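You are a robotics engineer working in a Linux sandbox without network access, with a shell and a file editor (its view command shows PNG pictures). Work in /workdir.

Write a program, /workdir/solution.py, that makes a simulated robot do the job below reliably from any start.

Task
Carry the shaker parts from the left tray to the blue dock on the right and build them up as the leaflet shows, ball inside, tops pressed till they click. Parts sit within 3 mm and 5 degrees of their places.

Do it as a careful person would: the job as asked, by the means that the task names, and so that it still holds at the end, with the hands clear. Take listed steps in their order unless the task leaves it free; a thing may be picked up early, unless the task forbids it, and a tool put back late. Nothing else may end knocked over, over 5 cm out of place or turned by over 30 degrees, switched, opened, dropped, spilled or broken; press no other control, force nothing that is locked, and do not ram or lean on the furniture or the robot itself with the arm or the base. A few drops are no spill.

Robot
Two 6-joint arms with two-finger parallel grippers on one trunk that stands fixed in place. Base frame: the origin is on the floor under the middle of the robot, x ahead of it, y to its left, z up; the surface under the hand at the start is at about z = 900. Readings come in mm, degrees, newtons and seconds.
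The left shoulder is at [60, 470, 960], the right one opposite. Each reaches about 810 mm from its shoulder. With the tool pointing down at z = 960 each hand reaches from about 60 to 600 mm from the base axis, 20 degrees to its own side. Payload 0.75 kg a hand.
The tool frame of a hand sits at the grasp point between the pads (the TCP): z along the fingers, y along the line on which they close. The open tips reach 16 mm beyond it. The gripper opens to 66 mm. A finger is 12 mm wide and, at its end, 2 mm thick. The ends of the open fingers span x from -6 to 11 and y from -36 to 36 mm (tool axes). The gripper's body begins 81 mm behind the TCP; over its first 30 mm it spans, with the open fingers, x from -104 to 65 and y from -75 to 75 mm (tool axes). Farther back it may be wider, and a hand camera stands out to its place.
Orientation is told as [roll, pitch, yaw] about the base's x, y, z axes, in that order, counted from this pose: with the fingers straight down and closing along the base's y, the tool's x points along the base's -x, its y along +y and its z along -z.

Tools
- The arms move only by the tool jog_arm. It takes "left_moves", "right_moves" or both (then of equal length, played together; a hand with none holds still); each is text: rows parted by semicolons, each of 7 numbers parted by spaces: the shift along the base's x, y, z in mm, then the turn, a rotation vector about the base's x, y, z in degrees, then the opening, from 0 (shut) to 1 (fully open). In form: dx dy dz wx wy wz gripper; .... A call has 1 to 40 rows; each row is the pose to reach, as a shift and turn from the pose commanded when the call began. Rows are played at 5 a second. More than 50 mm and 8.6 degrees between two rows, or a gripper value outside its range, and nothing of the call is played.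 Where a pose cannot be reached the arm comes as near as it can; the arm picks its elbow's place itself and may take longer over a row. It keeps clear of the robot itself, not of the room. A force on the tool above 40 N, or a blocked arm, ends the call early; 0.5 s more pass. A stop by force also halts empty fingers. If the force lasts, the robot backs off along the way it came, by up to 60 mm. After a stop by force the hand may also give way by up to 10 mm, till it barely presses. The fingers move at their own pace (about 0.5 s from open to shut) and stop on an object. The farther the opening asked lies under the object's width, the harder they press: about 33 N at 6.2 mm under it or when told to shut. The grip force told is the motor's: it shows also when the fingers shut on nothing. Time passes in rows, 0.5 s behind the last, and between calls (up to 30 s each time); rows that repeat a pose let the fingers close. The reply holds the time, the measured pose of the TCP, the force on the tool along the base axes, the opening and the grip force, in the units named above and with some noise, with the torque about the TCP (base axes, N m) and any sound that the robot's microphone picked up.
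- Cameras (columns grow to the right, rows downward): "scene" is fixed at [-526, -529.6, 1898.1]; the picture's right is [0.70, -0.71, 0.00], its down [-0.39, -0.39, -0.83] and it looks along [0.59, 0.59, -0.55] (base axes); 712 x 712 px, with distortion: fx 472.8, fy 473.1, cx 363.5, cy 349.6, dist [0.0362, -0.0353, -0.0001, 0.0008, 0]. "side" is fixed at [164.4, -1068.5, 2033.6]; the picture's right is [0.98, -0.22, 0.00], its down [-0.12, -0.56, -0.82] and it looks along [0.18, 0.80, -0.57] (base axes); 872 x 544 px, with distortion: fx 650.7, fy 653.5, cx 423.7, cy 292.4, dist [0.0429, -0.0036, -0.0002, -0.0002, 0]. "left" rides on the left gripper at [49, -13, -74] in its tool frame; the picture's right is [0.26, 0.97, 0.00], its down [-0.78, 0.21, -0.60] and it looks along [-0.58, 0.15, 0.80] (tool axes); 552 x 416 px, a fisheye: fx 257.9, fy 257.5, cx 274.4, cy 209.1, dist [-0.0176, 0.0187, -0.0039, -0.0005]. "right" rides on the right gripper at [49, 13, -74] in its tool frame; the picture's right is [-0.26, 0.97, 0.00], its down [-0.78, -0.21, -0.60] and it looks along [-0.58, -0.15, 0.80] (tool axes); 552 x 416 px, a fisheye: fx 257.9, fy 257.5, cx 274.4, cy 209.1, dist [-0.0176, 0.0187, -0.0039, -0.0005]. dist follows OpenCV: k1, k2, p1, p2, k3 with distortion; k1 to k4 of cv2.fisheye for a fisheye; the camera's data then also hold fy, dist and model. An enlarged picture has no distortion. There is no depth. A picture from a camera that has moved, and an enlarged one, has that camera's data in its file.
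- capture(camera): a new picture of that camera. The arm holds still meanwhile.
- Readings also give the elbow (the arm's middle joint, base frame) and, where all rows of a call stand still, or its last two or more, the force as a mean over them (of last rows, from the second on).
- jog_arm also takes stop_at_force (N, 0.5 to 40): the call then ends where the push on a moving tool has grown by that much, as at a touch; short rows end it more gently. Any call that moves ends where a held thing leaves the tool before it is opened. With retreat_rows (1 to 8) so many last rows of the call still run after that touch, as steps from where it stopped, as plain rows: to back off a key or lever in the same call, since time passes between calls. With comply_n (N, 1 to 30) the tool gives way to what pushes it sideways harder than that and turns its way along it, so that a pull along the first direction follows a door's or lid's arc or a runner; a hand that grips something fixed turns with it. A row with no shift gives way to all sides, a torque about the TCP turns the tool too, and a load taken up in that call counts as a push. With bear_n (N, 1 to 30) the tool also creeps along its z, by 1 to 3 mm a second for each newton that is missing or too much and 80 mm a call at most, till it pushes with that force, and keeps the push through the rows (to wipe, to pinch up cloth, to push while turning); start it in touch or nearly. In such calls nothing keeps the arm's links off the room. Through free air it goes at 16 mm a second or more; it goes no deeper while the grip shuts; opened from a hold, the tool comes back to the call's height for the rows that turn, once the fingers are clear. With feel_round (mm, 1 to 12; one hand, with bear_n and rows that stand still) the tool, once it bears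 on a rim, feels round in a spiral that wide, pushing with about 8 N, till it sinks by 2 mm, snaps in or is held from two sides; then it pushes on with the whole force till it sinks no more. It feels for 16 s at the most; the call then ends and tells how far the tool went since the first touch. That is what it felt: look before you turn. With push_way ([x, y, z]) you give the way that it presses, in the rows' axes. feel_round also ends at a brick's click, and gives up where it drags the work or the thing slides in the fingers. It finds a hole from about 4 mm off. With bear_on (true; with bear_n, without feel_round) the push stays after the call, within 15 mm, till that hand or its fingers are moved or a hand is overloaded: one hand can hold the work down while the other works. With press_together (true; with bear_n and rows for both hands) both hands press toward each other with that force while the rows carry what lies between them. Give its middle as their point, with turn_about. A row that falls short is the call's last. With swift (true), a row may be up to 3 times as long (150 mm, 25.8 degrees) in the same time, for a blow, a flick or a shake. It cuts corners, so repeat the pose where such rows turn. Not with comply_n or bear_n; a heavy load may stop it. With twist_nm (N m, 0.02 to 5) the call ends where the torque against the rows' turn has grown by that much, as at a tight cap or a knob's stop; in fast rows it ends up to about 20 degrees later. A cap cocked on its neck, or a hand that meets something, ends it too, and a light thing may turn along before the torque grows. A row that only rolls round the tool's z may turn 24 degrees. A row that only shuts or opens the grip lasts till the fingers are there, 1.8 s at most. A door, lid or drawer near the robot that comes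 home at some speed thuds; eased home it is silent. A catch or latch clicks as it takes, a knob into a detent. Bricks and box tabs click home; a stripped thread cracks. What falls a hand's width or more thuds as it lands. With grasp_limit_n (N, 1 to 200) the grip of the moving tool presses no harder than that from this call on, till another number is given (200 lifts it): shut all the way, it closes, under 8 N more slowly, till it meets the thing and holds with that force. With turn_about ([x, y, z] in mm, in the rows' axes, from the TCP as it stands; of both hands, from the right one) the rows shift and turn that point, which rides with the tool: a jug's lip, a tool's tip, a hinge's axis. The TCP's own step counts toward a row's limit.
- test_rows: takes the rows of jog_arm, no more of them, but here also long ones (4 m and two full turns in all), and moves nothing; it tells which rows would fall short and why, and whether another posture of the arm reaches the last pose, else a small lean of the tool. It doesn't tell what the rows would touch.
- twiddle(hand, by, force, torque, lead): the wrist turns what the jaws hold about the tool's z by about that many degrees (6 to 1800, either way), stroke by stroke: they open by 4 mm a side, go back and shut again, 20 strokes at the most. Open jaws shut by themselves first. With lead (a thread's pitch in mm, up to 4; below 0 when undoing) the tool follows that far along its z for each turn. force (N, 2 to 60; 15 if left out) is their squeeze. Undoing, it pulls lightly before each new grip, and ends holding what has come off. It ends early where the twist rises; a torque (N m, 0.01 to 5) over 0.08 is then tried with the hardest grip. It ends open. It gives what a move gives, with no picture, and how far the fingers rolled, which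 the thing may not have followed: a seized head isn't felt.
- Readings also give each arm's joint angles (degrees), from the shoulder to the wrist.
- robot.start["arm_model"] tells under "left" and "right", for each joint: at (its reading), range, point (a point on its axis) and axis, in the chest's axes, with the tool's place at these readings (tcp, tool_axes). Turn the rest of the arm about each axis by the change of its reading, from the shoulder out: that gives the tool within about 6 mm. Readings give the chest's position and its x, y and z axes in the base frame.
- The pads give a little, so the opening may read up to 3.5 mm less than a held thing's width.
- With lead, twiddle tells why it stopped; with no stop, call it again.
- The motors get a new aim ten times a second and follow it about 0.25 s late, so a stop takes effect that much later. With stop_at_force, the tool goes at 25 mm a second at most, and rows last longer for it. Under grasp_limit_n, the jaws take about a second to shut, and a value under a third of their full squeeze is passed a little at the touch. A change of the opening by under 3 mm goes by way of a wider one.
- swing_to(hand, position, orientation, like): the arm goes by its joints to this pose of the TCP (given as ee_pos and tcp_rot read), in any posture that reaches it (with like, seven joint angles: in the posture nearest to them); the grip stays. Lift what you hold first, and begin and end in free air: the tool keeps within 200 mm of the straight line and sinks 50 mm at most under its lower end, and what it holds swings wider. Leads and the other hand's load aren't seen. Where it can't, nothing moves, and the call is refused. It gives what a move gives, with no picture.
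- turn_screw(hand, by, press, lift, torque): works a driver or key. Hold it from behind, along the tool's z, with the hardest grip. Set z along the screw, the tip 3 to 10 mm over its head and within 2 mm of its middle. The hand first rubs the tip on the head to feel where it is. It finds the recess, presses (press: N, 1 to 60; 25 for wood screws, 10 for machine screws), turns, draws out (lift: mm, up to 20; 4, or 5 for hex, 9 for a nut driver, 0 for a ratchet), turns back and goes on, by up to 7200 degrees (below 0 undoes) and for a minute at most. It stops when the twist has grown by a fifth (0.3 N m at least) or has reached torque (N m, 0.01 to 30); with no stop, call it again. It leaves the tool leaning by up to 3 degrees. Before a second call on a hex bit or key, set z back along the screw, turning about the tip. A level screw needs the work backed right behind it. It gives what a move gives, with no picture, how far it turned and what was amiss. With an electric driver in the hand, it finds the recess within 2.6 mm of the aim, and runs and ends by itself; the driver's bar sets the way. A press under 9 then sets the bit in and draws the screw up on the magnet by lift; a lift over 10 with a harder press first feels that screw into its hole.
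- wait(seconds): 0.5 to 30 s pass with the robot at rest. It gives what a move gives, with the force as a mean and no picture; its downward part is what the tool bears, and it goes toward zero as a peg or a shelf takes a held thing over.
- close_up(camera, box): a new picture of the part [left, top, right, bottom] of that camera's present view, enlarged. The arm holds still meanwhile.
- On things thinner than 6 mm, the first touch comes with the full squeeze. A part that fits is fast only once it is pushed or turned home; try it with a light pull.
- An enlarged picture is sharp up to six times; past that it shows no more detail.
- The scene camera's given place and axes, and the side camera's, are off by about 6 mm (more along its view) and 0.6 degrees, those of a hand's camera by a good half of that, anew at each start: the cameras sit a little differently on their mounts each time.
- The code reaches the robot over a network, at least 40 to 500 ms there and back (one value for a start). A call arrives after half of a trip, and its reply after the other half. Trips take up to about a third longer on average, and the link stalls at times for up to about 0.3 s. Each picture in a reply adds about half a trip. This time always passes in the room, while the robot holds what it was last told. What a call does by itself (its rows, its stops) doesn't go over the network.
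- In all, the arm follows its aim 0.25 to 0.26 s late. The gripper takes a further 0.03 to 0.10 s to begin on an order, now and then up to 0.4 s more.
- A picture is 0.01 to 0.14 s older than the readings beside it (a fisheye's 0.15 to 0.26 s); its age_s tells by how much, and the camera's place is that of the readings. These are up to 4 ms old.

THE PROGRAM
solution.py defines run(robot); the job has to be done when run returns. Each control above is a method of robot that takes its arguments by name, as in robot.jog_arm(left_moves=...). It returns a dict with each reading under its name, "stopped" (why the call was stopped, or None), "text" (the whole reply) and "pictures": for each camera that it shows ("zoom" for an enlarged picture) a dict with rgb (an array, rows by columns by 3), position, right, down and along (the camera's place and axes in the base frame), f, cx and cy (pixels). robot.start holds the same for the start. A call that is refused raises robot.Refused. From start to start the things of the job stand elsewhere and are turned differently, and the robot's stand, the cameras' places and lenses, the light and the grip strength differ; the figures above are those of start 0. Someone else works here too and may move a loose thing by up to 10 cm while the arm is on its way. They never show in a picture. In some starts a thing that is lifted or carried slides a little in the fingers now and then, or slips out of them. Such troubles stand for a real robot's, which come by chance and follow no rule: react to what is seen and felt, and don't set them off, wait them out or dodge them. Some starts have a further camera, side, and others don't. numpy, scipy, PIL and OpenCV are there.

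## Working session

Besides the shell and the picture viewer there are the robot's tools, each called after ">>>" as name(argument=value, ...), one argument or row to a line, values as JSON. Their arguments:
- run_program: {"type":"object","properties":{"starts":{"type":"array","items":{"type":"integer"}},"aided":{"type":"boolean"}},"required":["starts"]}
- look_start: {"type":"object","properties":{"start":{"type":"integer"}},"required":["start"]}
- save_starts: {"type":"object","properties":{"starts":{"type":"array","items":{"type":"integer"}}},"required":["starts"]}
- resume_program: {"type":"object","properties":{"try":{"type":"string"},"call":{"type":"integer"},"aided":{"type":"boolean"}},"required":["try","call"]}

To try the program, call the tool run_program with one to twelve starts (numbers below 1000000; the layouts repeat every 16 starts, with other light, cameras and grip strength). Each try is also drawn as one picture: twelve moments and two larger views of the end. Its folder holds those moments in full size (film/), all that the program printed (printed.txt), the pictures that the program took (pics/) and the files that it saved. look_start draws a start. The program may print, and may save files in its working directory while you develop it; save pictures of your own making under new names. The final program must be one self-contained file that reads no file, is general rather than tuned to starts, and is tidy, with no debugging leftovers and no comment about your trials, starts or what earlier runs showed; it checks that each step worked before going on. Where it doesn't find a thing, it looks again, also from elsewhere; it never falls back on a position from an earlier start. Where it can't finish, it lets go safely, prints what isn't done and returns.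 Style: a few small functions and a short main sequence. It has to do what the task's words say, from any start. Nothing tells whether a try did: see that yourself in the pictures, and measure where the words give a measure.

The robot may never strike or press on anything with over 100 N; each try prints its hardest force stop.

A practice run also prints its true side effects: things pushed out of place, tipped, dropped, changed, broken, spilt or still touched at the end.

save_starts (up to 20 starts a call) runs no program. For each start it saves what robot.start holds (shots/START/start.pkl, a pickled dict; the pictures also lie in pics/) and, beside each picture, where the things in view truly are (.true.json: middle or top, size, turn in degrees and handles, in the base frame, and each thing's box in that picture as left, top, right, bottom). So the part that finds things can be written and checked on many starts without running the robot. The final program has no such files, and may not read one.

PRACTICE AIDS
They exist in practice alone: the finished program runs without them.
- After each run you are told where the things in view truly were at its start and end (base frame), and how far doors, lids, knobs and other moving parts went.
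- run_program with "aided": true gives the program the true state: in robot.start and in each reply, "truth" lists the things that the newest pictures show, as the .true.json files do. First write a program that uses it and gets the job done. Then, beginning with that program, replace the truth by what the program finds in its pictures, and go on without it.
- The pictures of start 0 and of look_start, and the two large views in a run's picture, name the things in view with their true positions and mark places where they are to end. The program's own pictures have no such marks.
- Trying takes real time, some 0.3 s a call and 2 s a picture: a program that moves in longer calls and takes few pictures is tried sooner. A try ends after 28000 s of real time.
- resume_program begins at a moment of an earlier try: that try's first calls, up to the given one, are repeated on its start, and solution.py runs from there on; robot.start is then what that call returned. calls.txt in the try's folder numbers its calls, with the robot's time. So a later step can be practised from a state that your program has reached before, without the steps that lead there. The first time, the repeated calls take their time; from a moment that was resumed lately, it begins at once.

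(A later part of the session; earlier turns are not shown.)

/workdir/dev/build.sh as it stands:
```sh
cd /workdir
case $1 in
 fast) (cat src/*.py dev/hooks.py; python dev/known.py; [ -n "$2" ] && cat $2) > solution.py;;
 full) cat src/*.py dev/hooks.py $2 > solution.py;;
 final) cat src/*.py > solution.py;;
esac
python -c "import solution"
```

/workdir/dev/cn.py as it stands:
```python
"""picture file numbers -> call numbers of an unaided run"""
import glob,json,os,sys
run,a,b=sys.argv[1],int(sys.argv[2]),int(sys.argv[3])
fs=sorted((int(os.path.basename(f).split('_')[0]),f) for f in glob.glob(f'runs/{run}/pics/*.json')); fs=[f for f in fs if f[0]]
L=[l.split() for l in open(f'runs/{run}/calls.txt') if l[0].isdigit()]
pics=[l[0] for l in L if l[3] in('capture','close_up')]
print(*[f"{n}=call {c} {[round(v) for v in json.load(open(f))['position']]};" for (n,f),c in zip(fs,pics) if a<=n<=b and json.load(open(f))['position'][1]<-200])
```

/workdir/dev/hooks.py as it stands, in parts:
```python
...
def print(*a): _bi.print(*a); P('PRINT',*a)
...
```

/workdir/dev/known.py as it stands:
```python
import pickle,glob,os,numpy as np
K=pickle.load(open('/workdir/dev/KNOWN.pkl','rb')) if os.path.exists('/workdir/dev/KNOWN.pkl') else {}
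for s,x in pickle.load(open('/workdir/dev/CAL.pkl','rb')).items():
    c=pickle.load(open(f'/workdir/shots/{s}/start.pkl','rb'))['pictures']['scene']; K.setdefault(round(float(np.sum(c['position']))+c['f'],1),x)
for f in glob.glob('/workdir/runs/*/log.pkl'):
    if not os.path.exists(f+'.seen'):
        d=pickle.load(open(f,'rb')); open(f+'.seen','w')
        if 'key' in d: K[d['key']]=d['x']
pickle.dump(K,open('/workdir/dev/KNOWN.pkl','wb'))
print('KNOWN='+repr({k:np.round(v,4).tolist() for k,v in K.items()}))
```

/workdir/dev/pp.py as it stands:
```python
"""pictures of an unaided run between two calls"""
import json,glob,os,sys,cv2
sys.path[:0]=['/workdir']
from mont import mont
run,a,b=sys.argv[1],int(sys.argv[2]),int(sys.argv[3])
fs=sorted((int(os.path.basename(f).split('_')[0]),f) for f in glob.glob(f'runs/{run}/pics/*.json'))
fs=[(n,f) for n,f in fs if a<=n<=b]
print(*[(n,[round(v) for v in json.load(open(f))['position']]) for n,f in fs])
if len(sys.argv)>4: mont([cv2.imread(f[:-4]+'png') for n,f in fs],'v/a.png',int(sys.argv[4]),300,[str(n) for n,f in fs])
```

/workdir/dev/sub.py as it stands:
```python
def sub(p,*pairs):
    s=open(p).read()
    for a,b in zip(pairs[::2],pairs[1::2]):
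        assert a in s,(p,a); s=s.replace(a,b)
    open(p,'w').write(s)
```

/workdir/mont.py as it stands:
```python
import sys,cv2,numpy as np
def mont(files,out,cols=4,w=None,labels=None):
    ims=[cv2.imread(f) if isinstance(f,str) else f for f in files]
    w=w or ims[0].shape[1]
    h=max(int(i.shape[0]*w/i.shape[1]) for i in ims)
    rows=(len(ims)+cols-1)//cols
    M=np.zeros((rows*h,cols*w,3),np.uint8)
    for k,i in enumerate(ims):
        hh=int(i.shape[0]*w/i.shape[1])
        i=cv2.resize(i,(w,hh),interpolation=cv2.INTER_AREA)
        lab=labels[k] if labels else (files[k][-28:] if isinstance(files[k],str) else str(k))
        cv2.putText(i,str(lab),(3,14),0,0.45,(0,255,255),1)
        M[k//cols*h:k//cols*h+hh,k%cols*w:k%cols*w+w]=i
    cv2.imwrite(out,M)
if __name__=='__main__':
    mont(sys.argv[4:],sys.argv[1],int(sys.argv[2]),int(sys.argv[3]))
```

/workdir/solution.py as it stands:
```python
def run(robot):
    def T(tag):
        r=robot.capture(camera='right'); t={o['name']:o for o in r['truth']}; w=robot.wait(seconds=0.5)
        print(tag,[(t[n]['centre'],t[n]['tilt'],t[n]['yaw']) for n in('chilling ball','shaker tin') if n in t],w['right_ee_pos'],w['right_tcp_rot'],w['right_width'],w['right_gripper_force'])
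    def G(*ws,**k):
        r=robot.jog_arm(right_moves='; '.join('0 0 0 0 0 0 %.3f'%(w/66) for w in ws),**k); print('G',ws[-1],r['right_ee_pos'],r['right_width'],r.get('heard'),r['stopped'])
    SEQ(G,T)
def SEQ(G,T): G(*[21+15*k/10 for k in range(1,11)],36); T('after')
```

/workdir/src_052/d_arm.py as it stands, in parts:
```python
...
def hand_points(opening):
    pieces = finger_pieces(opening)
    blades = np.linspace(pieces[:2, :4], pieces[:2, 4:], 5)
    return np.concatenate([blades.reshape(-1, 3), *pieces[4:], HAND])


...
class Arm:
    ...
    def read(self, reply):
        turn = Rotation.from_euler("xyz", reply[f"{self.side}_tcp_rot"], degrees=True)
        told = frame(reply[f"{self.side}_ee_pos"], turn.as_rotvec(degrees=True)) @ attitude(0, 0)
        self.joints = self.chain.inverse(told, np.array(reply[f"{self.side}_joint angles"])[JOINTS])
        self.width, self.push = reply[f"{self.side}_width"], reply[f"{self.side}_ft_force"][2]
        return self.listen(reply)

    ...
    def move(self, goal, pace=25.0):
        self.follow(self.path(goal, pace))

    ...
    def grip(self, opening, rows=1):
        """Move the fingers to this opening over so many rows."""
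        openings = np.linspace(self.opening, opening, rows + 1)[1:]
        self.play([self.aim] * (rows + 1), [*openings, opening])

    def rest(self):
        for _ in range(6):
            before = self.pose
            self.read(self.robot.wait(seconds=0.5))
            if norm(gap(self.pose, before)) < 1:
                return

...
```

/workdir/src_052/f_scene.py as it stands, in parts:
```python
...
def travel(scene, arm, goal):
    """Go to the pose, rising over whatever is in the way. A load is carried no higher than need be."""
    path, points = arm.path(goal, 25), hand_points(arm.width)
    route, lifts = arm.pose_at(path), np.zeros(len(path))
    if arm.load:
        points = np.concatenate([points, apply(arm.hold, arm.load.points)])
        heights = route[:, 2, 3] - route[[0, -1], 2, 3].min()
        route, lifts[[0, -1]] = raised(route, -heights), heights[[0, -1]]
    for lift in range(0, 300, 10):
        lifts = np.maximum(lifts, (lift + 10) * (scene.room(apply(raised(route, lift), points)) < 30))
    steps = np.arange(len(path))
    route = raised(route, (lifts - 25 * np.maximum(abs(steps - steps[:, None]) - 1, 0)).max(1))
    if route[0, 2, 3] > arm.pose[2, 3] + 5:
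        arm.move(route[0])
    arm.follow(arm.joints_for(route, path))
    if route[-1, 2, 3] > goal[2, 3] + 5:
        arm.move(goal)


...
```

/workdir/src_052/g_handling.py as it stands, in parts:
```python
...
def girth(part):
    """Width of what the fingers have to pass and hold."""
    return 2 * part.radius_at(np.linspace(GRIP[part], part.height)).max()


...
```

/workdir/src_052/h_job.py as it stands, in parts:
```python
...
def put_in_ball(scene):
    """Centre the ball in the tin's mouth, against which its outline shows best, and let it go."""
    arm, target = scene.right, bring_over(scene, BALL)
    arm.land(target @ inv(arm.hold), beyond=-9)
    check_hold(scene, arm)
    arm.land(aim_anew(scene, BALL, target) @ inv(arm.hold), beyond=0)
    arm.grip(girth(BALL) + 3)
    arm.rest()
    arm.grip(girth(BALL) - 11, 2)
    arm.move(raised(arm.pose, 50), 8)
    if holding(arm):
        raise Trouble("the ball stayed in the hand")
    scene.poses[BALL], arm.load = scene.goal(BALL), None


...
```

```bash
cd /workdir && python - <<'EOF'
import sys; sys.path.insert(0,'dev')
from sub import sub
sub('src/h_job.py','''    arm.grip(girth(BALL) + 3)
    arm.rest()
''','''    arm.grip(girth(BALL) + 3, 10)
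''')
sub('src/f_scene.py','''rising over whatever is in the way. A load is carried no higher than need be."""
    path, points = arm.path(goal, 25), hand_points(arm.width)
''','''rising over what is in the way. A load goes gently, no higher than need be."""
    pace = 12 if arm.load else 25
    path, points = arm.path(goal, pace), hand_points(arm.width)
''','(lifts - 25 * np','(lifts - pace * np','arm.move(route[0])','arm.move(route[0], pace)','''goal[2, 3] + 5:
        arm.move(goal)''','''goal[2, 3] + 5:
        arm.move(goal, pace)''')
EOF
awk 'length>105' src/*.py; grep -A22 "^def travel" src/f_scene.py
```

```text
def travel(scene, arm, goal):
    """Go to the pose, rising over what is in the way. A load goes gently, no higher than need be."""
    pace = 12 if arm.load else 25
    path, points = arm.path(goal, pace), hand_points(arm.width)
    route, lifts = arm.pose_at(path), np.zeros(len(path))
    if arm.load:
        points = np.concatenate([points, apply(arm.hold, arm.load.points)])
        heights = route[:, 2, 3] - route[[0, -1], 2, 3].min()
        route, lifts[[0, -1]] = raised(route, -heights), heights[[0, -1]]
    for lift in range(0, 300, 10):
        lifts = np.maximum(lifts, (lift + 10) * (scene.room(apply(raised(route, lift), points)) < 30))
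    steps = np.arange(len(path))
    route = raised(route, (lifts - pace * np.maximum(abs(steps - steps[:, None]) - 1, 0)).max(1))
    if route[0, 2, 3] > arm.pose[2, 3] + 5:
        arm.move(route[0], pace)
    arm.follow(arm.joints_for(route, path))
    if route[-1, 2, 3] > goal[2, 3] + 5:
        arm.move(goal, pace)


def park(scene, arm):
    home = frame((250, 430 * arm.sign, COUNTER + 300)) @ attitude(-10 * arm.sign, 5)
    if norm(gap(home, arm.pose)) > 40:
```

```bash
cd /workdir && python - <<'EOF'
import re,os,glob,json
n={}
for run in sorted(os.listdir('runs')):
    if not re.match('0(3[1-3]|4[0-8]|5[01])',run) or not os.path.exists(f'runs/{run}/out.txt'): continue
    L=open(f'runs/{run}/out.txt').read()
    for p in('tin','strainer','cap','jigger'):
        k=len(re.findall(r'check_hold/put_on '+p,L))
        if k: n.setdefault(p,[]).append(k)
        if k>1: print(run,p,k)
print({p:(len(v),sum(x>1 for x in v)) for p,v in n.items()})
EOF
bash dev/build.sh final
```

```text
032_start4801 strainer 4
032_start4801 cap 4
032_start4802 strainer 4
032_start4802 cap 4
032_start4807 strainer 4
040_start7201 jigger 2
044_start9609 tin 3
050_start9609 tin 4
{'tin': (69, 2), 'strainer': (66, 3), 'cap': (66, 2), 'jigger': (47, 1)}
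```

>>> run_program(
  starts=[12808,12809,12810,12811,12812,12813,12814,12815,12816,12817,12818,12819],
)

```text
start 12808: the program ran to its end; ended at 1176 s after 725 calls; force stops 0; side effects: none; picture: runs/063_start12808/film.png
truly, at the start (base frame, mm): shaker tin middle [522.0, 101.0, 953.0], turned 84.0 degrees; chilling ball middle [429.0, 315.0, 920.0], turned 92.0 degrees; copper jigger middle [384.0, 204.0, 939.0], turned 165.0 degrees; strainer top middle [307.0, 154.0, 930.0], turned -96.0 degrees; shaker cap middle [514.0, 290.0, 911.0], turned 132.0 degrees; drying tray middle [352.0, 239.0, 906.0], turned -96.0 degrees; shaker dock middle [370.0, -370.0, 920.0], turned -90.0 degrees; lane two send button middle [571.0, 202.0, 902.0], slid to -0.0 (shut 0.0, open 2.0); lane five send button middle [579.0, -494.0, 902.0], slid to -0.0 (shut 0.0, open 2.0); plastic cup middle [350.0, 510.0, 944.0], turned -90.0 degrees; lane three send button middle [557.0, -30.0, 902.0], slid to -0.0 (shut 0.0, open 2.0); plastic cup middle [460.0, 510.0, 944.0], turned 10.0 degrees; sponge middle [320.0, -810.0, 916.0]; lane four send button middle [561.0, -261.0, 902.0], slid to -0.0 (shut 0.0, open 2.0)
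truly, at the end (base frame, mm): shaker tin middle [371.0, -338.0, 969.0], turned 23.0 degrees; chilling ball middle [373.0, -342.0, 936.0], turned -4.0 degrees; copper jigger middle [370.0, -414.0, 951.0], turned 176.0 degrees; strainer top middle [371.0, -338.0, 1039.0], turned -153.0 degrees; shaker cap middle [371.0, -338.0, 1062.0], turned 58.0 degrees; plastic cup middle [350.0, 510.0, 944.0], turned -90.0 degrees; shaker dock middle [370.0, -370.0, 920.0], turned -90.0 degrees; plastic cup middle [310.0, 610.0, 944.0], turned 60.0 degrees; plastic cup middle [460.0, 510.0, 944.0], turned 10.0 degrees; plastic cup middle [420.0, 600.0, 944.0], turned -40.0 degrees; drying tray middle [352.0, 239.0, 906.0], turned -96.0 degrees; tall glass middle [350.0, 740.0, 975.0], turned -90.0 degrees; lid middle [530.0, 750.0, 1129.0], turned -70.0 degrees
truly, parts that move: lane two send button slides from 0 (shut) to 2 (open) mm: -0 at the start, -0 to -0 on the way, -0 at the end; lane five send button slides from 0 (shut) to 2 (open) mm: -0 at the start, -0 to -0 on the way, -0 at the end; lane three send button slides from 0 (shut) to 2 (open) mm: -0 at the start, -0 to -0 on the way, -0 at the end; lane four send button slides from 0 (shut) to 2 (open) mm: -0 at the start, -0 to -0 on the way, -0 at the end; lane one send button slides from 0 (shut) to 2 (open) mm: -0 at the start, -0 to -0 on the way, -0 at the end
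Mishap: the strainer does not show where it was expected.
The shaker is built.

start 12809: the program ran to its end; ended at 1054 s after 696 calls; force stops 0; side effects: none; picture: runs/063_start12809/film.png
truly, at the start (base frame, mm): shaker tin middle [543.0, 366.0, 953.0], turned 15.0 degrees; chilling ball middle [444.0, 314.0, 921.0], turned -93.0 degrees; copper jigger middle [410.0, 173.0, 939.0], turned 179.0 degrees; strainer top middle [331.0, 205.0, 930.0], turned 93.0 degrees; shaker cap middle [422.0, 89.0, 911.0], turned -171.0 degrees; drying tray middle [394.0, 272.0, 906.0], turned -93.0 degrees; plastic cup middle [400.0, 510.0, 944.0], turned -90.0 degrees; plastic cup middle [510.0, 510.0, 944.0], turned 10.0 degrees; plastic cup middle [360.0, 610.0, 944.0], turned 60.0 degrees; plastic cup middle [470.0, 600.0, 944.0], turned -40.0 degrees; lane two send button middle [621.0, 202.0, 902.0], slid to -0.0 (shut 0.0, open 2.0); lane three send button middle [607.0, -30.0, 902.0], slid to -0.0 (shut 0.0, open 2.0); lane one send button middle [650.0, 436.0, 902.0], slid to -0.0 (shut 0.0, open 2.0); shaker dock middle [420.0, -370.0, 920.0], turned -90.0 degrees; jigger middle [600.0, 630.0, 944.0], turned -90.0 degrees; tall glass middle [400.0, 740.0, 975.0], turned -90.0 degrees
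truly, at the end (base frame, mm): shaker tin middle [421.0, -338.0, 969.0], turned -70.0 degrees; chilling ball middle [421.0, -339.0, 936.0], turned -180.0 degrees; copper jigger middle [419.0, -414.0, 951.0], turned -167.0 degrees; strainer top middle [421.0, -338.0, 1039.0], turned 38.0 degrees; shaker cap middle [421.0, -338.0, 1062.0], turned 128.0 degrees; plastic cup middle [400.0, 510.0, 944.0], turned -90.0 degrees; plastic cup middle [360.0, 610.0, 944.0], turned 60.0 degrees; shaker dock middle [420.0, -370.0, 920.0], turned -90.0 degrees; drying tray middle [394.0, 272.0, 906.0], turned -93.0 degrees; plastic cup middle [510.0, 510.0, 944.0], turned 10.0 degrees; plastic cup middle [470.0, 600.0, 944.0], turned -40.0 degrees; tall glass middle [400.0, 740.0, 975.0], turned -90.0 degrees
truly, parts that move: lane two send button slides from 0 (shut) to 2 (open) mm: -0 at the start, -0 to -0 on the way, -0 at the end; lane three send button slides from 0 (shut) to 2 (open) mm: -0 at the start, -0 to -0 on the way, -0 at the end; lane one send button slides from 0 (shut) to 2 (open) mm: -0 at the start, -0 to -0 on the way, -0 at the end; lane four send button slides from 0 (shut) to 2 (open) mm: -0 at the start, -0 to -0 on the way, -0 at the end; lane five send button slides from 0 (shut) to 2 (open) mm: -0 at the start, -0 to -0 on the way, -0 at the end; lane six send button slides from 0 (shut) to 2 (open) mm: -0 at the start, -0 to -0 on the way, -0 at the end; shaker lid turns from 0 (shut) to 100 (open) degrees: 100 at the start, 100 to 100 on the way, 100 at the end
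The shaker is built.

start 12810: the program ran to its end; ended at 1005 s after 743 calls; force stops 0; side effects: none; picture: runs/063_start12810/film.png
truly, at the start (base frame, mm): shaker tin middle [475.0, 257.0, 957.0], turned -111.0 degrees; chilling ball middle [574.0, 243.0, 920.0], turned 158.0 degrees; copper jigger middle [553.0, 13.0, 935.0], turned 98.0 degrees; strainer top middle [418.0, 80.0, 930.0], turned -111.0 degrees; shaker cap middle [513.0, 143.0, 915.0], turned -161.0 degrees; drying tray middle [483.0, 152.0, 906.0], turned -111.0 degrees; plastic cup middle [450.0, 410.0, 944.0], turned -90.0 degrees; plastic cup middle [560.0, 410.0, 944.0], turned 10.0 degrees; plastic cup middle [410.0, 510.0, 944.0], turned 60.0 degrees; plastic cup middle [520.0, 500.0, 944.0], turned -40.0 degrees; lane two send button middle [671.0, 102.0, 902.0], slid to -0.0 (shut 0.0, open 2.0); lane three send button middle [657.0, -130.0, 902.0], slid to -0.0 (shut 0.0, open 2.0)
truly, at the end (base frame, mm): shaker tin middle [471.0, -437.0, 969.0], turned -161.0 degrees; chilling ball middle [470.0, -436.0, 936.0], turned 172.0 degrees; copper jigger middle [470.0, -515.0, 951.0], turned 128.0 degrees; strainer top middle [471.0, -437.0, 1039.0], turned -147.0 degrees; shaker cap middle [471.0, -437.0, 1062.0], turned 146.0 degrees; plastic cup middle [410.0, 510.0, 944.0], turned 60.0 degrees; plastic cup middle [450.0, 410.0, 944.0], turned -90.0 degrees; shaker dock middle [470.0, -470.0, 920.0], turned -90.0 degrees; tall glass middle [450.0, 640.0, 975.0], turned -90.0 degrees; plastic cup middle [520.0, 500.0, 944.0], turned -40.0 degrees; plastic cup middle [560.0, 410.0, 944.0], turned 10.0 degrees; lid middle [630.0, 650.0, 1129.0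], turned -70.0 degrees
truly, parts that move: lane two send button slides from 0 (shut) to 2 (open) mm: -0 at the start, -0 to -0 on the way, -0 at the end; lane three send button slides from 0 (shut) to 2 (open) mm: -0 at the start, -0 to -0 on the way, -0 at the end; lane four send button slides from 0 (shut) to 2 (open) mm: -0 at the start, -0 to -0 on the way, -0 at the end; lane five send button slides from 0 (shut) to 2 (open) mm: -0 at the start, -0 to -0 on the way, -0 at the end; lane six send button slides from 0 (shut) to 2 (open) mm: -0 at the start, -0 to -0 on the way, -0 at the end; lane one send button slides from 0 (shut) to 2 (open) mm: -0 at the start, -0 to -0 on the way, -0 at the end
Mishap: the tin does not show where it was expected.
The shaker is built.

start 12811: the program ran to its end; ended at 1141 s after 690 calls; force stops 0; side effects: none; picture: runs/063_start12811/film.png
truly, at the start (base frame, mm): shaker tin middle [324.0, 387.0, 957.0], turned 34.0 degrees; chilling ball middle [524.0, 407.0, 916.0], turned -58.0 degrees; copper jigger middle [319.0, 70.0, 935.0], turned -126.0 degrees; strainer top middle [313.0, 270.0, 930.0], turned 103.0 degrees; shaker cap middle [418.0, 314.0, 915.0], turned -22.0 degrees; drying tray middle [346.0, 341.0, 906.0], turned -90.0 degrees; shaker dock middle [370.0, -320.0, 920.0], turned -90.0 degrees; plastic cup middle [350.0, 560.0, 944.0], turned -90.0 degrees; plastic cup middle [460.0, 560.0, 944.0], turned 10.0 degrees; lane two send button middle [571.0, 252.0, 902.0], slid to -0.0 (shut 0.0, open 2.0); sponge middle [320.0, -760.0, 916.0]; lane five send button middle [579.0, -444.0, 902.0], slid to -0.0 (shut 0.0, open 2.0); plastic cup middle [310.0, 660.0,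 944.0], turned 60.0 degrees; plastic cup middle [420.0, 650.0, 944.0], turned -40.0 degrees; lane one send button middle [600.0, 487.0, 902.0], slid to -0.0 (shut 0.0, open 2.0); lane three send button middle [557.0, 20.0, 902.0], slid to -0.0 (shut 0.0, open 2.0)
truly, at the end (base frame, mm): shaker tin middle [371.0, -287.0, 969.0], turned -35.0 degrees; chilling ball middle [371.0, -287.0, 936.0], turned -87.0 degrees; copper jigger middle [370.0, -365.0, 951.0], turned -105.0 degrees; strainer top middle [371.0, -287.0, 1039.0], turned 56.0 degrees; shaker cap middle [371.0, -287.0, 1062.0], turned -66.0 degrees; plastic cup middle [350.0, 560.0, 944.0], turned -90.0 degrees; drying tray middle [346.0, 341.0, 906.0], turned -90.0 degrees; shaker dock middle [370.0, -320.0, 920.0], turned -90.0 degrees; plastic cup middle [310.0, 660.0, 944.0], turned 60.0 degrees; plastic cup middle [460.0, 560.0, 944.0], turned 10.0 degrees; plastic cup middle [420.0, 650.0, 944.0], turned -40.0 degrees; sponge middle [320.0, -760.0, 916.0]; lane five send button middle [579.0, -444.0, 902.0], slid to -0.0 (shut 0.0, open 2.0); tall glass middle [350.0, 790.0, 975.0], turned -90.0 degrees
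truly, parts that move: lane two send button slides from 0 (shut) to 2 (open) mm: -0 at the start, -0 to -0 on the way, -0 at the end; lane five send button slides from 0 (shut) to 2 (open) mm: -0 at the start, -0 to -0 on the way, -0 at the end; lane one send button slides from 0 (shut) to 2 (open) mm: -0 at the start, -0 to -0 on the way, -0 at the end; lane three send button slides from 0 (shut) to 2 (open) mm: -0 at the start, -0 to -0 on the way, -0 at the end; lane four send button slides from 0 (shut) to 2 (open) mm: -0 at the start, -0 to -0 on the way, -0 at the end; lane six send button slides from 0 (shut) to 2 (open) mm: -0 at the start, -0 to -0 on the way, -0 at the end; shaker lid turns from 0 (shut) to 100 (open) degrees: 100 at the start, 100 to 100 on the way, 100 at the end
Mishap: the strainer does not show where it was expected.
The shaker is built.

start 12812: the program ran to its end; ended at 941 s after 690 calls; force stops 0; side effects: none; picture: runs/063_start12812/film.png
truly, at the start (base frame, mm): shaker tin middle [309.0, 379.0, 957.0], turned 9.0 degrees; chilling ball middle [513.0, 366.0, 916.0], turned -16.0 degrees; copper jigger middle [492.0, 101.0, 935.0], turned -179.0 degrees; strainer top middle [330.0, 206.0, 930.0], turned -144.0 degrees; shaker cap middle [445.0, -11.0, 911.0], turned 32.0 degrees; drying tray middle [341.0, 296.0, 906.0], turned -91.0 degrees; shaker dock middle [370.0, -370.0, 920.0], turned -90.0 degrees; plastic cup middle [350.0, 510.0, 944.0], turned -90.0 degrees; plastic cup middle [460.0, 510.0, 944.0], turned 10.0 degrees; lane two send button middle [571.0, 202.0, 902.0], slid to -0.0 (shut 0.0, open 2.0); plastic cup middle [310.0, 610.0, 944.0], turned 60.0 degrees; lane five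 send button middle [579.0, -494.0, 902.0], slid to -0.0 (shut 0.0, open 2.0); plastic cup middle [420.0, 600.0, 944.0], turned -40.0 degrees; lane one send button middle [600.0, 437.0, 902.0], slid to -0.0 (shut 0.0, open 2.0); sponge middle [320.0, -810.0, 916.0]; lane four send button middle [561.0, -261.0, 902.0], slid to -0.0 (shut 0.0, open 2.0)
truly, at the end (base frame, mm): shaker tin middle [371.0, -337.0, 969.0], turned -78.0 degrees; chilling ball middle [370.0, -337.0, 936.0], turned -109.0 degrees; copper jigger middle [370.0, -415.0, 951.0], turned -167.0 degrees; strainer top middle [371.0, -337.0, 1039.0], turned 144.0 degrees; shaker cap middle [371.0, -337.0, 1062.0], turned 3.0 degrees; plastic cup middle [350.0, 510.0, 944.0], turned -90.0 degrees; shaker dock middle [370.0, -370.0, 920.0], turned -90.0 degrees; plastic cup middle [310.0, 610.0, 944.0], turned 60.0 degrees; drying tray middle [341.0, 296.0, 906.0], turned -91.0 degrees; plastic cup middle [460.0, 510.0, 944.0], turned 10.0 degrees; plastic cup middle [420.0, 600.0, 944.0], turned -40.0 degrees; tall glass middle [350.0, 740.0, 975.0], turned -90.0 degrees; lid middle [530.0, 750.0, 1129.0], turned -70.0 degrees
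truly, parts that move: lane two send button slides from 0 (shut) to 2 (open) mm: -0 at the start, -0 to -0 on the way, -0 at the end; lane five send button slides from 0 (shut) to 2 (open) mm: -0 at the start, -0 to -0 on the way, -0 at the end; lane one send button slides from 0 (shut) to 2 (open) mm: -0 at the start, -0 to -0 on the way, -0 at the end; lane four send button slides from 0 (shut) to 2 (open) mm: -0 at the start, -0 to -0 on the way, -0 at the end; lane three send button slides from 0 (shut) to 2 (open) mm: -0 at the start, -0 to -0 on the way, -0 at the end; lane six send button slides from 0 (shut) to 2 (open) mm: -0 at the start, -0 to -0 on the way, -0 at the end; shaker lid turns from 0 (shut) to 100 (open) degrees: 100 at the start, 100 to 100 on the way, 100 at the end
Mishap: the strainer does not show where it was expected.
The shaker is built.

start 12813: the program ran to its end; ended at 1179 s after 761 calls; force stops 0; side effects: none; picture: runs/063_start12813/film.png
truly, at the start (base frame, mm): shaker tin middle [519.0, 508.0, 953.0], turned 141.0 degrees; chilling ball middle [344.0, 567.0, 916.0], turned 13.0 degrees; copper jigger middle [362.0, 400.0, 939.0], turned -82.0 degrees; strainer top middle [380.0, 249.0, 930.0], turned -70.0 degrees; shaker cap middle [361.0, 338.0, 915.0], turned -59.0 degrees; shaker dock middle [370.0, -270.0, 920.0], turned -90.0 degrees; drying tray middle [383.0, 346.0, 906.0], turned -70.0 degrees; sponge middle [320.0, -710.0, 916.0]; plastic cup middle [350.0, 611.0, 944.0], turned -90.0 degrees; lane five send button middle [579.0, -394.0, 902.0], slid to -0.0 (shut 0.0, open 2.0); plastic cup middle [460.0, 610.0, 944.0], turned 10.0 degrees; lane six send button middle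 [613.0, -627.0, 902.0], slid to -0.0 (shut 0.0, open 2.0); plastic cup middle [310.0, 710.0, 944.0], turned 60.0 degrees; lane two send button middle [571.0, 302.0, 902.0], slid to -0.0 (shut 0.0, open 2.0)
truly, at the end (base frame, mm): shaker tin middle [371.0, -238.0, 969.0], turned 52.0 degrees; chilling ball middle [371.0, -238.0, 936.0], turned 107.0 degrees; copper jigger middle [371.0, -315.0, 951.0], turned -97.0 degrees; strainer top middle [371.0, -238.0, 1039.0], turned -121.0 degrees; shaker cap middle [371.0, -238.0, 1062.0], turned -67.0 degrees; plastic cup middle [351.0, 613.0, 944.0], turned -88.0 degrees; drying tray middle [383.0, 346.0, 906.0], turned -70.0 degrees; shaker dock middle [370.0, -270.0, 920.0], turned -90.0 degrees; plastic cup middle [460.0, 610.0, 944.0], turned 10.0 degrees; plastic cup middle [310.0, 710.0, 944.0], turned 60.0 degrees; sponge middle [320.0, -710.0, 916.0]; plastic cup middle [420.0, 700.0, 944.0], turned -40.0 degrees
truly, parts that move: lane five send button slides from 0 (shut) to 2 (open) mm: -0 at the start, -0 to -0 on the way, -0 at the end; lane six send button slides from 0 (shut) to 2 (open) mm: -0 at the start, -0 to -0 on the way, -0 at the end; lane two send button slides from 0 (shut) to 2 (open) mm: -0 at the start, -0 to -0 on the way, -0 at the end; lane four send button slides from 0 (shut) to 2 (open) mm: -0 at the start, -0 to -0 on the way, -0 at the end; lane three send button slides from 0 (shut) to 2 (open) mm: -0 at the start, -0 to -0 on the way, -0 at the end; lane one send button slides from 0 (shut) to 2 (open) mm: -0 at the start, -0 to -0 on the way, -0 at the end; shaker lid turns from 0 (shut) to 100 (open) degrees: 100 at the start, 100 to 100 on the way, 100 at the end
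Mishap: the left arm was stopped: stopped in row 4 (left hand): the held thing left the tool; the commanded pose is now the measured one.
Mishap: the strainer does not show where it was expected.
Mishap: the right arm was stopped: stopped in row 1 (right hand): the held thing left the tool; the commanded pose is now the measured one.
The shaker is built.

start 12814: the program ran to its end; ended at 2034 s after 1098 calls; force stops 0; side effects: none; picture: runs/063_start12814/film.png
truly, at the start (base frame, mm): shaker tin middle [386.0, 380.0, 957.0], turned -172.0 degrees; chilling ball middle [554.0, 337.0, 916.0], turned -53.0 degrees; copper jigger middle [472.0, 89.0, 935.0], turned -81.0 degrees; strainer top middle [382.0, 235.0, 930.0], turned -104.0 degrees; shaker cap middle [541.0, 183.0, 911.0], turned -36.0 degrees; drying tray middle [403.0, 289.0, 906.0], turned -90.0 degrees; plastic cup middle [400.0, 510.0, 944.0], turned -90.0 degrees; plastic cup middle [510.0, 510.0, 944.0], turned 10.0 degrees; plastic cup middle [360.0, 610.0, 944.0], turned 60.0 degrees; lane three send button middle [607.0, -30.0, 902.0], slid to -0.0 (shut 0.0, open 2.0); shaker dock middle [420.0, -370.0, 920.0], turned -90.0 degrees; plastic cup middle [470.0, 600.0, 944.0], turned -40.0 degrees; lane two send button middle [621.0, 202.0, 902.0], slid to -0.0 (shut 0.0, open 2.0); lane four send button middle [611.0, -261.0, 902.0], slid to -0.0 (shut 0.0, open 2.0); lane one send button middle [650.0, 437.0, 902.0], slid to -0.0 (shut 0.0, open 2.0)
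truly, at the end (base frame, mm): shaker tin middle [421.0, -338.0, 969.0], turned 103.0 degrees; chilling ball middle [420.0, -337.0, 936.0], turned -125.0 degrees; copper jigger middle [135.0, 129.0, 63.0], turned 42.0 degrees; strainer top middle [421.0, -338.0, 1039.0], turned 168.0 degrees; shaker cap middle [421.0, -338.0, 1062.0], turned -108.0 degrees; plastic cup middle [400.0, 510.0, 944.0], turned -90.0 degrees; plastic cup middle [360.0, 610.0, 944.0], turned 60.0 degrees; shaker dock middle [420.0, -370.0, 920.0], turned -90.0 degrees; drying tray middle [403.0, 289.0, 906.0], turned -90.0 degrees; plastic cup middle [510.0, 510.0, 944.0], turned 10.0 degrees; plastic cup middle [470.0, 600.0, 944.0], turned -40.0 degrees; tall glass middle [400.0, 740.0, 975.0], turned -90.0 degrees
truly, parts that move: lane three send button slides from 0 (shut) to 2 (open) mm: -0 at the start, -0 to -0 on the way, -0 at the end; lane two send button slides from 0 (shut) to 2 (open) mm: -0 at the start, -0 to -0 on the way, -0 at the end; lane four send button slides from 0 (shut) to 2 (open) mm: -0 at the start, -0 to -0 on the way, -0 at the end; lane one send button slides from 0 (shut) to 2 (open) mm: -0 at the start, -0 to -0 on the way, -0 at the end; lane five send button slides from 0 (shut) to 2 (open) mm: -0 at the start, -0 to -0 on the way, -0 at the end; lane six send button slides from 0 (shut) to 2 (open) mm: -0 at the start, -0 to -0 on the way, -0 at the end
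Mishap: the strainer does not show where it was expected.
Mishap: the left arm was stopped: stopped in row 1 (left hand): the held thing left the tool; the commanded pose is now the measured one.
Mishap: the left arm was stopped: stopped in row 2 (left hand): the held thing left the tool; the commanded pose is now the measured one.
Giving up: the jigger is nowhere to be seen.
Not done: jigger.

start 12815: the program ran to its end; ended at 891 s after 646 calls; force stops 0; side effects: none; picture: runs/063_start12815/film.png
truly, at the start (base frame, mm): shaker tin middle [343.0, 303.0, 957.0], turned -156.0 degrees; chilling ball middle [470.0, 307.0, 920.0], turned -164.0 degrees; copper jigger middle [562.0, 233.0, 935.0], turned -171.0 degrees; strainer top middle [370.0, 145.0, 930.0], turned -90.0 degrees; shaker cap middle [325.0, 24.0, 911.0], turned -3.0 degrees; drying tray middle [405.0, 235.0, 906.0], turned -90.0 degrees; plastic cup middle [400.0, 460.0, 944.0], turned -90.0 degrees; plastic cup middle [510.0, 460.0, 944.0], turned 10.0 degrees; plastic cup middle [360.0, 560.0, 944.0], turned 60.0 degrees; plastic cup middle [470.0, 550.0, 944.0], turned -40.0 degrees; lane three send button middle [607.0, -80.0, 902.0], slid to -0.0 (shut 0.0, open 2.0); lane two send button middle [621.0, 152.0, 902.0], slid to -0.0 (shut 0.0, open 2.0); lane one send button middle [650.0, 386.0, 902.0], slid to -0.0 (shut 0.0, open 2.0); shaker dock middle [420.0, -420.0, 920.0], turned -90.0 degrees; tall glass middle [400.0, 690.0, 975.0], turned -90.0 degrees
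truly, at the end (base frame, mm): shaker tin middle [421.0, -388.0, 969.0], turned 137.0 degrees; chilling ball middle [421.0, -388.0, 936.0], turned 100.0 degrees; copper jigger middle [419.0, -465.0, 951.0], turned -175.0 degrees; strainer top middle [421.0, -388.0, 1039.0], turned -131.0 degrees; shaker cap middle [421.0, -388.0, 1062.0], turned -59.0 degrees; plastic cup middle [400.0, 460.0, 944.0], turned -90.0 degrees; plastic cup middle [360.0, 560.0, 944.0], turned 60.0 degrees; shaker dock middle [420.0, -420.0, 920.0], turned -90.0 degrees; plastic cup middle [470.0, 550.0, 944.0], turned -40.0 degrees; plastic cup middle [510.0, 460.0, 944.0], turned 10.0 degrees; tall glass middle [400.0, 690.0, 975.0], turned -90.0 degrees; drying tray middle [405.0, 235.0, 906.0], turned -90.0 degrees; lid middle [580.0, 700.0, 1129.0], turned -70.0 degrees
truly, parts that move: lane three send button slides from 0 (shut) to 2 (open) mm: -0 at the start, -0 to -0 on the way, -0 at the end; lane two send button slides from 0 (shut) to 2 (open) mm: -0 at the start, -0 to -0 on the way, -0 at the end; lane one send button slides from 0 (shut) to 2 (open) mm: -0 at the start, -0 to -0 on the way, -0 at the end; lane four send button slides from 0 (shut) to 2 (open) mm: -0 at the start, -0 to -0 on the way, -0 at the end; lane five send button slides from 0 (shut) to 2 (open) mm: -0 at the start, -0 to -0 on the way, -0 at the end; lane six send button slides from 0 (shut) to 2 (open) mm: -0 at the start, -0 to -0 on the way, -0 at the end
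The shaker is built.

start 12816: the program ran to its end; ended at 1226 s after 702 calls; force stops 0; side effects: none; picture: runs/063_start12816/film.png
truly, at the start (base frame, mm): shaker tin middle [351.0, 403.0, 957.0], turned -86.0 degrees; chilling ball middle [452.0, 402.0, 920.0], turned -67.0 degrees; copper jigger middle [394.0, 336.0, 939.0], turned 103.0 degrees; strainer top middle [365.0, 209.0, 930.0], turned -6.0 degrees; shaker cap middle [574.0, 373.0, 911.0], turned 25.0 degrees; plastic cup middle [400.0, 510.0, 944.0], turned -90.0 degrees; drying tray middle [402.0, 311.0, 906.0], turned -86.0 degrees; shaker dock middle [420.0, -370.0, 920.0], turned -90.0 degrees; plastic cup middle [510.0, 510.0, 944.0], turned 10.0 degrees; plastic cup middle [360.0, 610.0, 944.0], turned 60.0 degrees; plastic cup middle [470.0, 600.0, 944.0], turned -40.0 degrees; lane one send button middle [650.0, 437.0, 902.0], slid to -0.0 (shut 0.0, open 2.0); tall glass middle [400.0, 740.0, 975.0], turned -90.0 degrees; lane five send button middle [629.0, -494.0, 902.0], slid to -0.0 (shut 0.0, open 2.0); sponge middle [370.0, -810.0, 916.0]; lane two send button middle [621.0, 202.0, 902.0], slid to -0.0 (shut 0.0, open 2.0)
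truly, at the end (base frame, mm): shaker tin middle [421.0, -338.0, 969.0], turned -173.0 degrees; chilling ball middle [420.0, -338.0, 936.0], turned -144.0 degrees; copper jigger middle [419.0, -415.0, 951.0], turned 104.0 degrees; strainer top middle [421.0, -338.0, 1039.0], turned -63.0 degrees; shaker cap middle [421.0, -338.0, 1062.0], turned -58.0 degrees; plastic cup middle [400.0, 510.0, 944.0], turned -90.0 degrees; plastic cup middle [360.0, 610.0, 944.0], turned 60.0 degrees; shaker dock middle [420.0, -370.0, 920.0], turned -90.0 degrees; drying tray middle [402.0, 311.0, 906.0], turned -86.0 degrees; plastic cup middle [510.0, 510.0, 944.0], turned 10.0 degrees; plastic cup middle [470.0, 600.0, 944.0], turned -40.0 degrees; tall glass middle [400.0, 740.0, 975.0], turned -90.0 degrees
truly, parts that move: lane one send button slides from 0 (shut) to 2 (open) mm: -0 at the start, -0 to -0 on the way, -0 at the end; lane five send button slides from 0 (shut) to 2 (open) mm: -0 at the start, -0 to -0 on the way, -0 at the end; lane two send button slides from 0 (shut) to 2 (open) mm: -0 at the start, -0 to -0 on the way, -0 at the end; lane four send button slides from 0 (shut) to 2 (open) mm: -0 at the start, -0 to -0 on the way, -0 at the end; lane three send button slides from 0 (shut) to 2 (open) mm: -0 at the start, -0 to -0 on the way, -0 at the end; shaker lid turns from 0 (shut) to 100 (open) degrees: 100 at the start, 100 to 100 on the way, 100 at the end
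The shaker is built.

start 12817: the program ran to its end; ended at 1277 s after 751 calls; force stops 0; side effects: none; picture: runs/063_start12817/film.png
truly, at the start (base frame, mm): shaker tin middle [588.0, 390.0, 953.0], turned 57.0 degrees; chilling ball middle [487.0, 454.0, 920.0], turned 18.0 degrees; copper jigger middle [537.0, 42.0, 935.0], turned 157.0 degrees; strainer top middle [447.0, 254.0, 930.0], turned -135.0 degrees; shaker cap middle [376.0, 454.0, 915.0], turned 140.0 degrees; shaker dock middle [470.0, -320.0, 920.0], turned -90.0 degrees; drying tray middle [447.0, 341.0, 906.0], turned -90.0 degrees; sponge middle [420.0, -760.0, 916.0]; plastic cup middle [450.0, 560.0, 944.0], turned -90.0 degrees
truly, at the end (base frame, mm): shaker tin middle [471.0, -288.0, 969.0], turned -17.0 degrees; chilling ball middle [472.0, -289.0, 936.0], turned -148.0 degrees; copper jigger middle [470.0, -365.0, 951.0], turned 158.0 degrees; strainer top middle [471.0, -288.0, 1039.0], turned 166.0 degrees; shaker cap middle [471.0, -288.0, 1062.0], turned -103.0 degrees; plastic cup middle [450.0, 560.0, 944.0], turned -90.0 degrees; drying tray middle [447.0, 341.0, 906.0], turned -90.0 degrees; shaker dock middle [470.0, -320.0, 920.0], turned -90.0 degrees; plastic cup middle [410.0, 660.0, 944.0], turned 60.0 degrees; plastic cup middle [560.0, 560.0, 944.0], turned 10.0 degrees; plastic cup middle [520.0, 650.0, 944.0], turned -40.0 degrees
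truly, parts that move: lane four send button slides from 0 (shut) to 2 (open) mm: -0 at the start, -0 to -0 on the way, -0 at the end; lane five send button slides from 0 (shut) to 2 (open) mm: -0 at the start, -0 to -0 on the way, -0 at the end; lane three send button slides from 0 (shut) to 2 (open) mm: -0 at the start, -0 to -0 on the way, -0 at the end; lane six send button slides from 0 (shut) to 2 (open) mm: -0 at the start, -0 to -0 on the way, -0 at the end; lane two send button slides from 0 (shut) to 2 (open) mm: -0 at the start, -0 to -0 on the way, -0 at the end; lane one send button slides from 0 (shut) to 2 (open) mm: -0 at the start, -0 to -0 on the way, -0 at the end; shaker lid turns from 0 (shut) to 100 (open) degrees: 100 at the start, 100 to 100 on the way, 100 at the end
Mishap: the strainer does not show where it was expected.
The shaker is built.

start 12818: the program ran to its end; ended at 968 s after 707 calls; force stops 0; side effects: none; picture: runs/063_start12818/film.png
truly, at the start (base frame, mm): shaker tin middle [421.0, 320.0, 957.0], turned -156.0 degrees; chilling ball middle [514.0, 359.0, 916.0], turned 33.0 degrees; copper jigger middle [301.0, 334.0, 939.0], turned 41.0 degrees; strainer top middle [407.0, 167.0, 926.0], turned 40.0 degrees; shaker cap middle [240.0, 415.0, 911.0], turned -57.0 degrees; drying tray middle [355.0, 385.0, 906.0], turned -90.0 degrees; shaker dock middle [370.0, -270.0, 920.0], turned -90.0 degrees; sponge middle [320.0, -710.0, 916.0]; plastic cup middle [350.0, 610.0, 944.0], turned -90.0 degrees; lane five send button middle [579.0, -394.0, 902.0], slid to -0.0 (shut 0.0, open 2.0); plastic cup middle [460.0, 610.0, 944.0], turned 10.0 degrees; lane two send button middle [571.0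, 302.0, 902.0], slid to -0.0 (shut 0.0, open 2.0); plastic cup middle [310.0, 710.0, 944.0], turned 60.0 degrees; lane six send button middle [613.0, -627.0, 902.0], slid to -0.0 (shut 0.0, open 2.0)
truly, at the end (base frame, mm): shaker tin middle [371.0, -237.0, 969.0], turned 148.0 degrees; chilling ball middle [370.0, -237.0, 936.0], turned -31.0 degrees; copper jigger middle [369.0, -315.0, 951.0], turned 45.0 degrees; strainer top middle [371.0, -237.0, 1039.0], turned 1.0 degrees; shaker cap middle [371.0, -237.0, 1062.0], turned -137.0 degrees; drying tray middle [355.0, 385.0, 906.0], turned -90.0 degrees; plastic cup middle [350.0, 610.0, 944.0], turned -90.0 degrees; shaker dock middle [370.0, -270.0, 920.0], turned -90.0 degrees; plastic cup middle [460.0, 610.0, 944.0], turned 10.0 degrees; plastic cup middle [310.0, 710.0, 944.0], turned 60.0 degrees; sponge middle [320.0, -710.0, 916.0]; plastic cup middle [420.0, 700.0, 944.0], turned -40.0 degrees; lane five send button middle [579.0, -394.0, 902.0], slid to -0.0 (shut 0.0, open 2.0)
truly, parts that move: lane five send button slides from 0 (shut) to 2 (open) mm: -0 at the start, -0 to -0 on the way, -0 at the end; lane two send button slides from 0 (shut) to 2 (open) mm: -0 at the start, -0 to -0 on the way, -0 at the end; lane six send button slides from 0 (shut) to 2 (open) mm: -0 at the start, -0 to -0 on the way, -0 at the end; lane four send button slides from 0 (shut) to 2 (open) mm: -0 at the start, -0 to -0 on the way, -0 at the end; lane three send button slides from 0 (shut) to 2 (open) mm: -0 at the start, -0 to -0 on the way, -0 at the end; lane one send button slides from 0 (shut) to 2 (open) mm: -0 at the start, -0 to -0 on the way, -0 at the end
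The shaker is built.

start 12819: the program ran to its end; ended at 906 s after 640 calls; force stops 0; side effects: none; picture: runs/063_start12819/film.png
truly, at the start (base frame, mm): shaker tin middle [252.0, 371.0, 953.0], turned -40.0 degrees; chilling ball middle [361.0, 292.0, 920.0], turned -59.0 degrees; copper jigger middle [431.0, -7.0, 935.0], turned 92.0 degrees; strainer top middle [288.0, 87.0, 930.0], turned -110.0 degrees; shaker cap middle [362.0, 66.0, 915.0], turned -100.0 degrees; drying tray middle [341.0, 177.0, 906.0], turned -89.0 degrees; plastic cup middle [350.0, 410.0, 944.0], turned -90.0 degrees; plastic cup middle [460.0, 410.0, 944.0], turned 10.0 degrees; lane two send button middle [571.0, 102.0, 902.0], slid to -0.0 (shut 0.0, open 2.0); lane three send button middle [557.0, -130.0, 902.0], slid to -0.0 (shut 0.0, open 2.0); plastic cup middle [310.0, 510.0, 944.0], turned 60.0 degrees; plastic cup middle [420.0, 500.0, 944.0], turned -40.0 degrees; lane one send button middle [600.0, 337.0, 902.0], slid to -0.0 (shut 0.0, open 2.0)
truly, at the end (base frame, mm): shaker tin middle [371.0, -438.0, 969.0], turned 160.0 degrees; chilling ball middle [371.0, -438.0, 936.0], turned 104.0 degrees; copper jigger middle [371.0, -515.0, 951.0], turned 117.0 degrees; strainer top middle [371.0, -438.0, 1039.0], turned -173.0 degrees; shaker cap middle [371.0, -438.0, 1062.0], turned -173.0 degrees; plastic cup middle [310.0, 510.0, 944.0], turned 60.0 degrees; plastic cup middle [350.0, 410.0, 944.0], turned -90.0 degrees; shaker dock middle [370.0, -470.0, 920.0], turned -90.0 degrees; plastic cup middle [420.0, 500.0, 944.0], turned -40.0 degrees; tall glass middle [350.0, 640.0, 975.0], turned -90.0 degrees; plastic cup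 middle [460.0, 410.0, 944.0], turned 10.0 degrees; lid middle [530.0, 650.0, 1129.0], turned -70.0 degrees; drying tray middle [341.0, 177.0, 906.0], turned -89.0 degrees; orange juice bottle middle [530.0, 650.0, 1016.0], turned -70.0 degrees; jigger middle [550.0, 530.0, 944.0], turned -90.0 degrees; lane four send button middle [561.0, -361.0, 902.0], slid to -0.0 (shut 0.0, open 2.0)
truly, parts that move: lane two send button slides from 0 (shut) to 2 (open) mm: -0 at the start, -0 to -0 on the way, -0 at the end; lane three send button slides from 0 (shut) to 2 (open) mm: -0 at the start, -0 to -0 on the way, -0 at the end; lane one send button slides from 0 (shut) to 2 (open) mm: -0 at the start, -0 to -0 on the way, -0 at the end; lane four send button slides from 0 (shut) to 2 (open) mm: -0 at the start, -0 to -0 on the way, -0 at the end; lane five send button slides from 0 (shut) to 2 (open) mm: -0 at the start, -0 to -0 on the way, -0 at the end; lane six send button slides from 0 (shut) to 2 (open) mm: -0 at the start, -0 to -0 on the way, -0 at the end
Mishap: the right arm was stopped: stopped in row 6 (right hand): the held thing left the tool; the commanded pose is now the measured one.
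Mishap: the right arm was stopped: stopped in row 1 (right hand): the held thing left the tool; the commanded pose is now the measured one.
Mishap: the tin does not show where it was expected.
The shaker is built.
```

```bash
cd /workdir && cp -r src src_063; cp solution.py solution_063.py; python dev/pp.py 063_start12814 680 860 | cut -c1-2500
```

```text
(685, [308, -356, 1230]) (689, [319, 176, 1228]) (690, [319, 176, 1228]) (694, [312, 84, 1191]) (695, [312, 84, 1191]) (698, [273, 124, 1227]) (701, [414, 113, 1081]) (706, [412, 114, 1062]) (711, [411, 115, 1030]) (715, [411, 115, 1061]) (724, [260, 315, 1291]) (728, [309, -370, 1211]) (731, [244, -134, 1236]) (732, [244, -134, 1237]) (733, [244, -134, 1237]) (734, [244, -134, 1237]) (735, [244, -133, 1237]) (736, [244, -133, 1237]) (737, [244, -133, 1237]) (738, [244, -133, 1237]) (739, [244, -133, 1237]) (740, [244, -133, 1237]) (741, [244, -133, 1237]) (742, [244, -133, 1237]) (745, [374, -180, 1234]) (746, [374, -181, 1234]) (747, [374, -181, 1234]) (750, [160, -14, 1220]) (755, [228, 168, 1232]) (756, [228, 168, 1232]) (757, [228, 168, 1233]) (758, [228, 168, 1233]) (759, [228, 167, 1233]) (760, [228, 167, 1233]) (761, [228, 167, 1233]) (762, [228, 167, 1233]) (763, [228, 167, 1233]) (764, [228, 166, 1233]) (765, [228, 166, 1233]) (766, [228, 166, 1233]) (767, [228, 166, 1233]) (771, [226, -224, 1238]) (772, [226, -223, 1238]) (773, [226, -223, 1239]) (774, [226, -223, 1239]) (775, [226, -223, 1239]) (776, [226, -223, 1239]) (777, [226, -223, 1239]) (778, [226, -223, 1239]) (779, [226, -223, 1239]) (780, [226, -222, 1239]) (781, [227, -222, 1239]) (786, [343, 155, 1215]) (787, [343, 155, 1215]) (788, [343, 155, 1215]) (792, [367, -191, 1238]) (796, [200, 299, 1235]) (797, [200, 299, 1235]) (798, [200, 299, 1236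]) (799, [200, 299, 1236]) (802, [342, 261, 1233]) (803, [342, 261, 1234]) (807, [201, -341, 1238]) (808, [201, -341, 1238]) (809, [201, -341, 1237]) (810, [201, -341, 1237]) (811, [201, -341, 1237]) (813, [201, -341, 1237]) (814, [201, -341, 1237]) (817, [354, -311, 1236]) (818, [355, -311, 1236]) (819, [355, -311, 1236]) (820, [355, -311, 1236]) (821, [355, -311, 1236]) (822, [355, -311, 1237]) (823, [355, -311, 1237]) (827, [173, 394, 1236]) (828, [173, 394, 1235]) (829, [173, 394, 1235]) (830, [173, 394, 1235]) (831, [173, 394, 1235]) (832, [172, 394, 1235]) (833, [172, 395, 1235]) (836, [331, 371, 1234]) (837, [332, 371, 1234]) (838, [332, 371, 1234]) (839, [332, 371, 1234]) (840, [332, 371, 1234]) (844, [190, -422, 1240]) (845, [190, -422, 1240]) (846, [189, -422, 1239]) (848, [189, -422, 1239]) (851, [352, -404, 1231]) (852, [352, -404, 1231]) (853, [352, -404, 1232]) (854, [352, -404, 1232]) (855, [352, -404, 1232]) (859, [182, 461, 1236]) (860, [182, 461, 1236])
```

```bash
cd /workdir && python - <<'EOF'
import sys,cv2,glob
sys.path[:0]=['/workdir']
from mont import mont
ns=[698,711,715,724,731,750]
mont([cv2.imread(glob.glob(f'runs/063_start12814/pics/{n}_*.png')[0]) for n in ns],'v/a.png',3,420,[str(n) for n in ns])
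EOF
sed 's/ and json.load(open(f))\[.position.\]\[1\]<-200//' dev/cn.py > dev/cn2.py; python dev/cn2.py 063_start12814 705 731;
```

```text
706=call 649 [412, 114, 1062]; 711=call 654 [411, 115, 1030]; 715=call 658 [411, 115, 1061]; 724=call 666 [260, 315, 1291]; 728=call 670 [309, -370, 1211]; 731=call 673 [244, -134, 1236];
```

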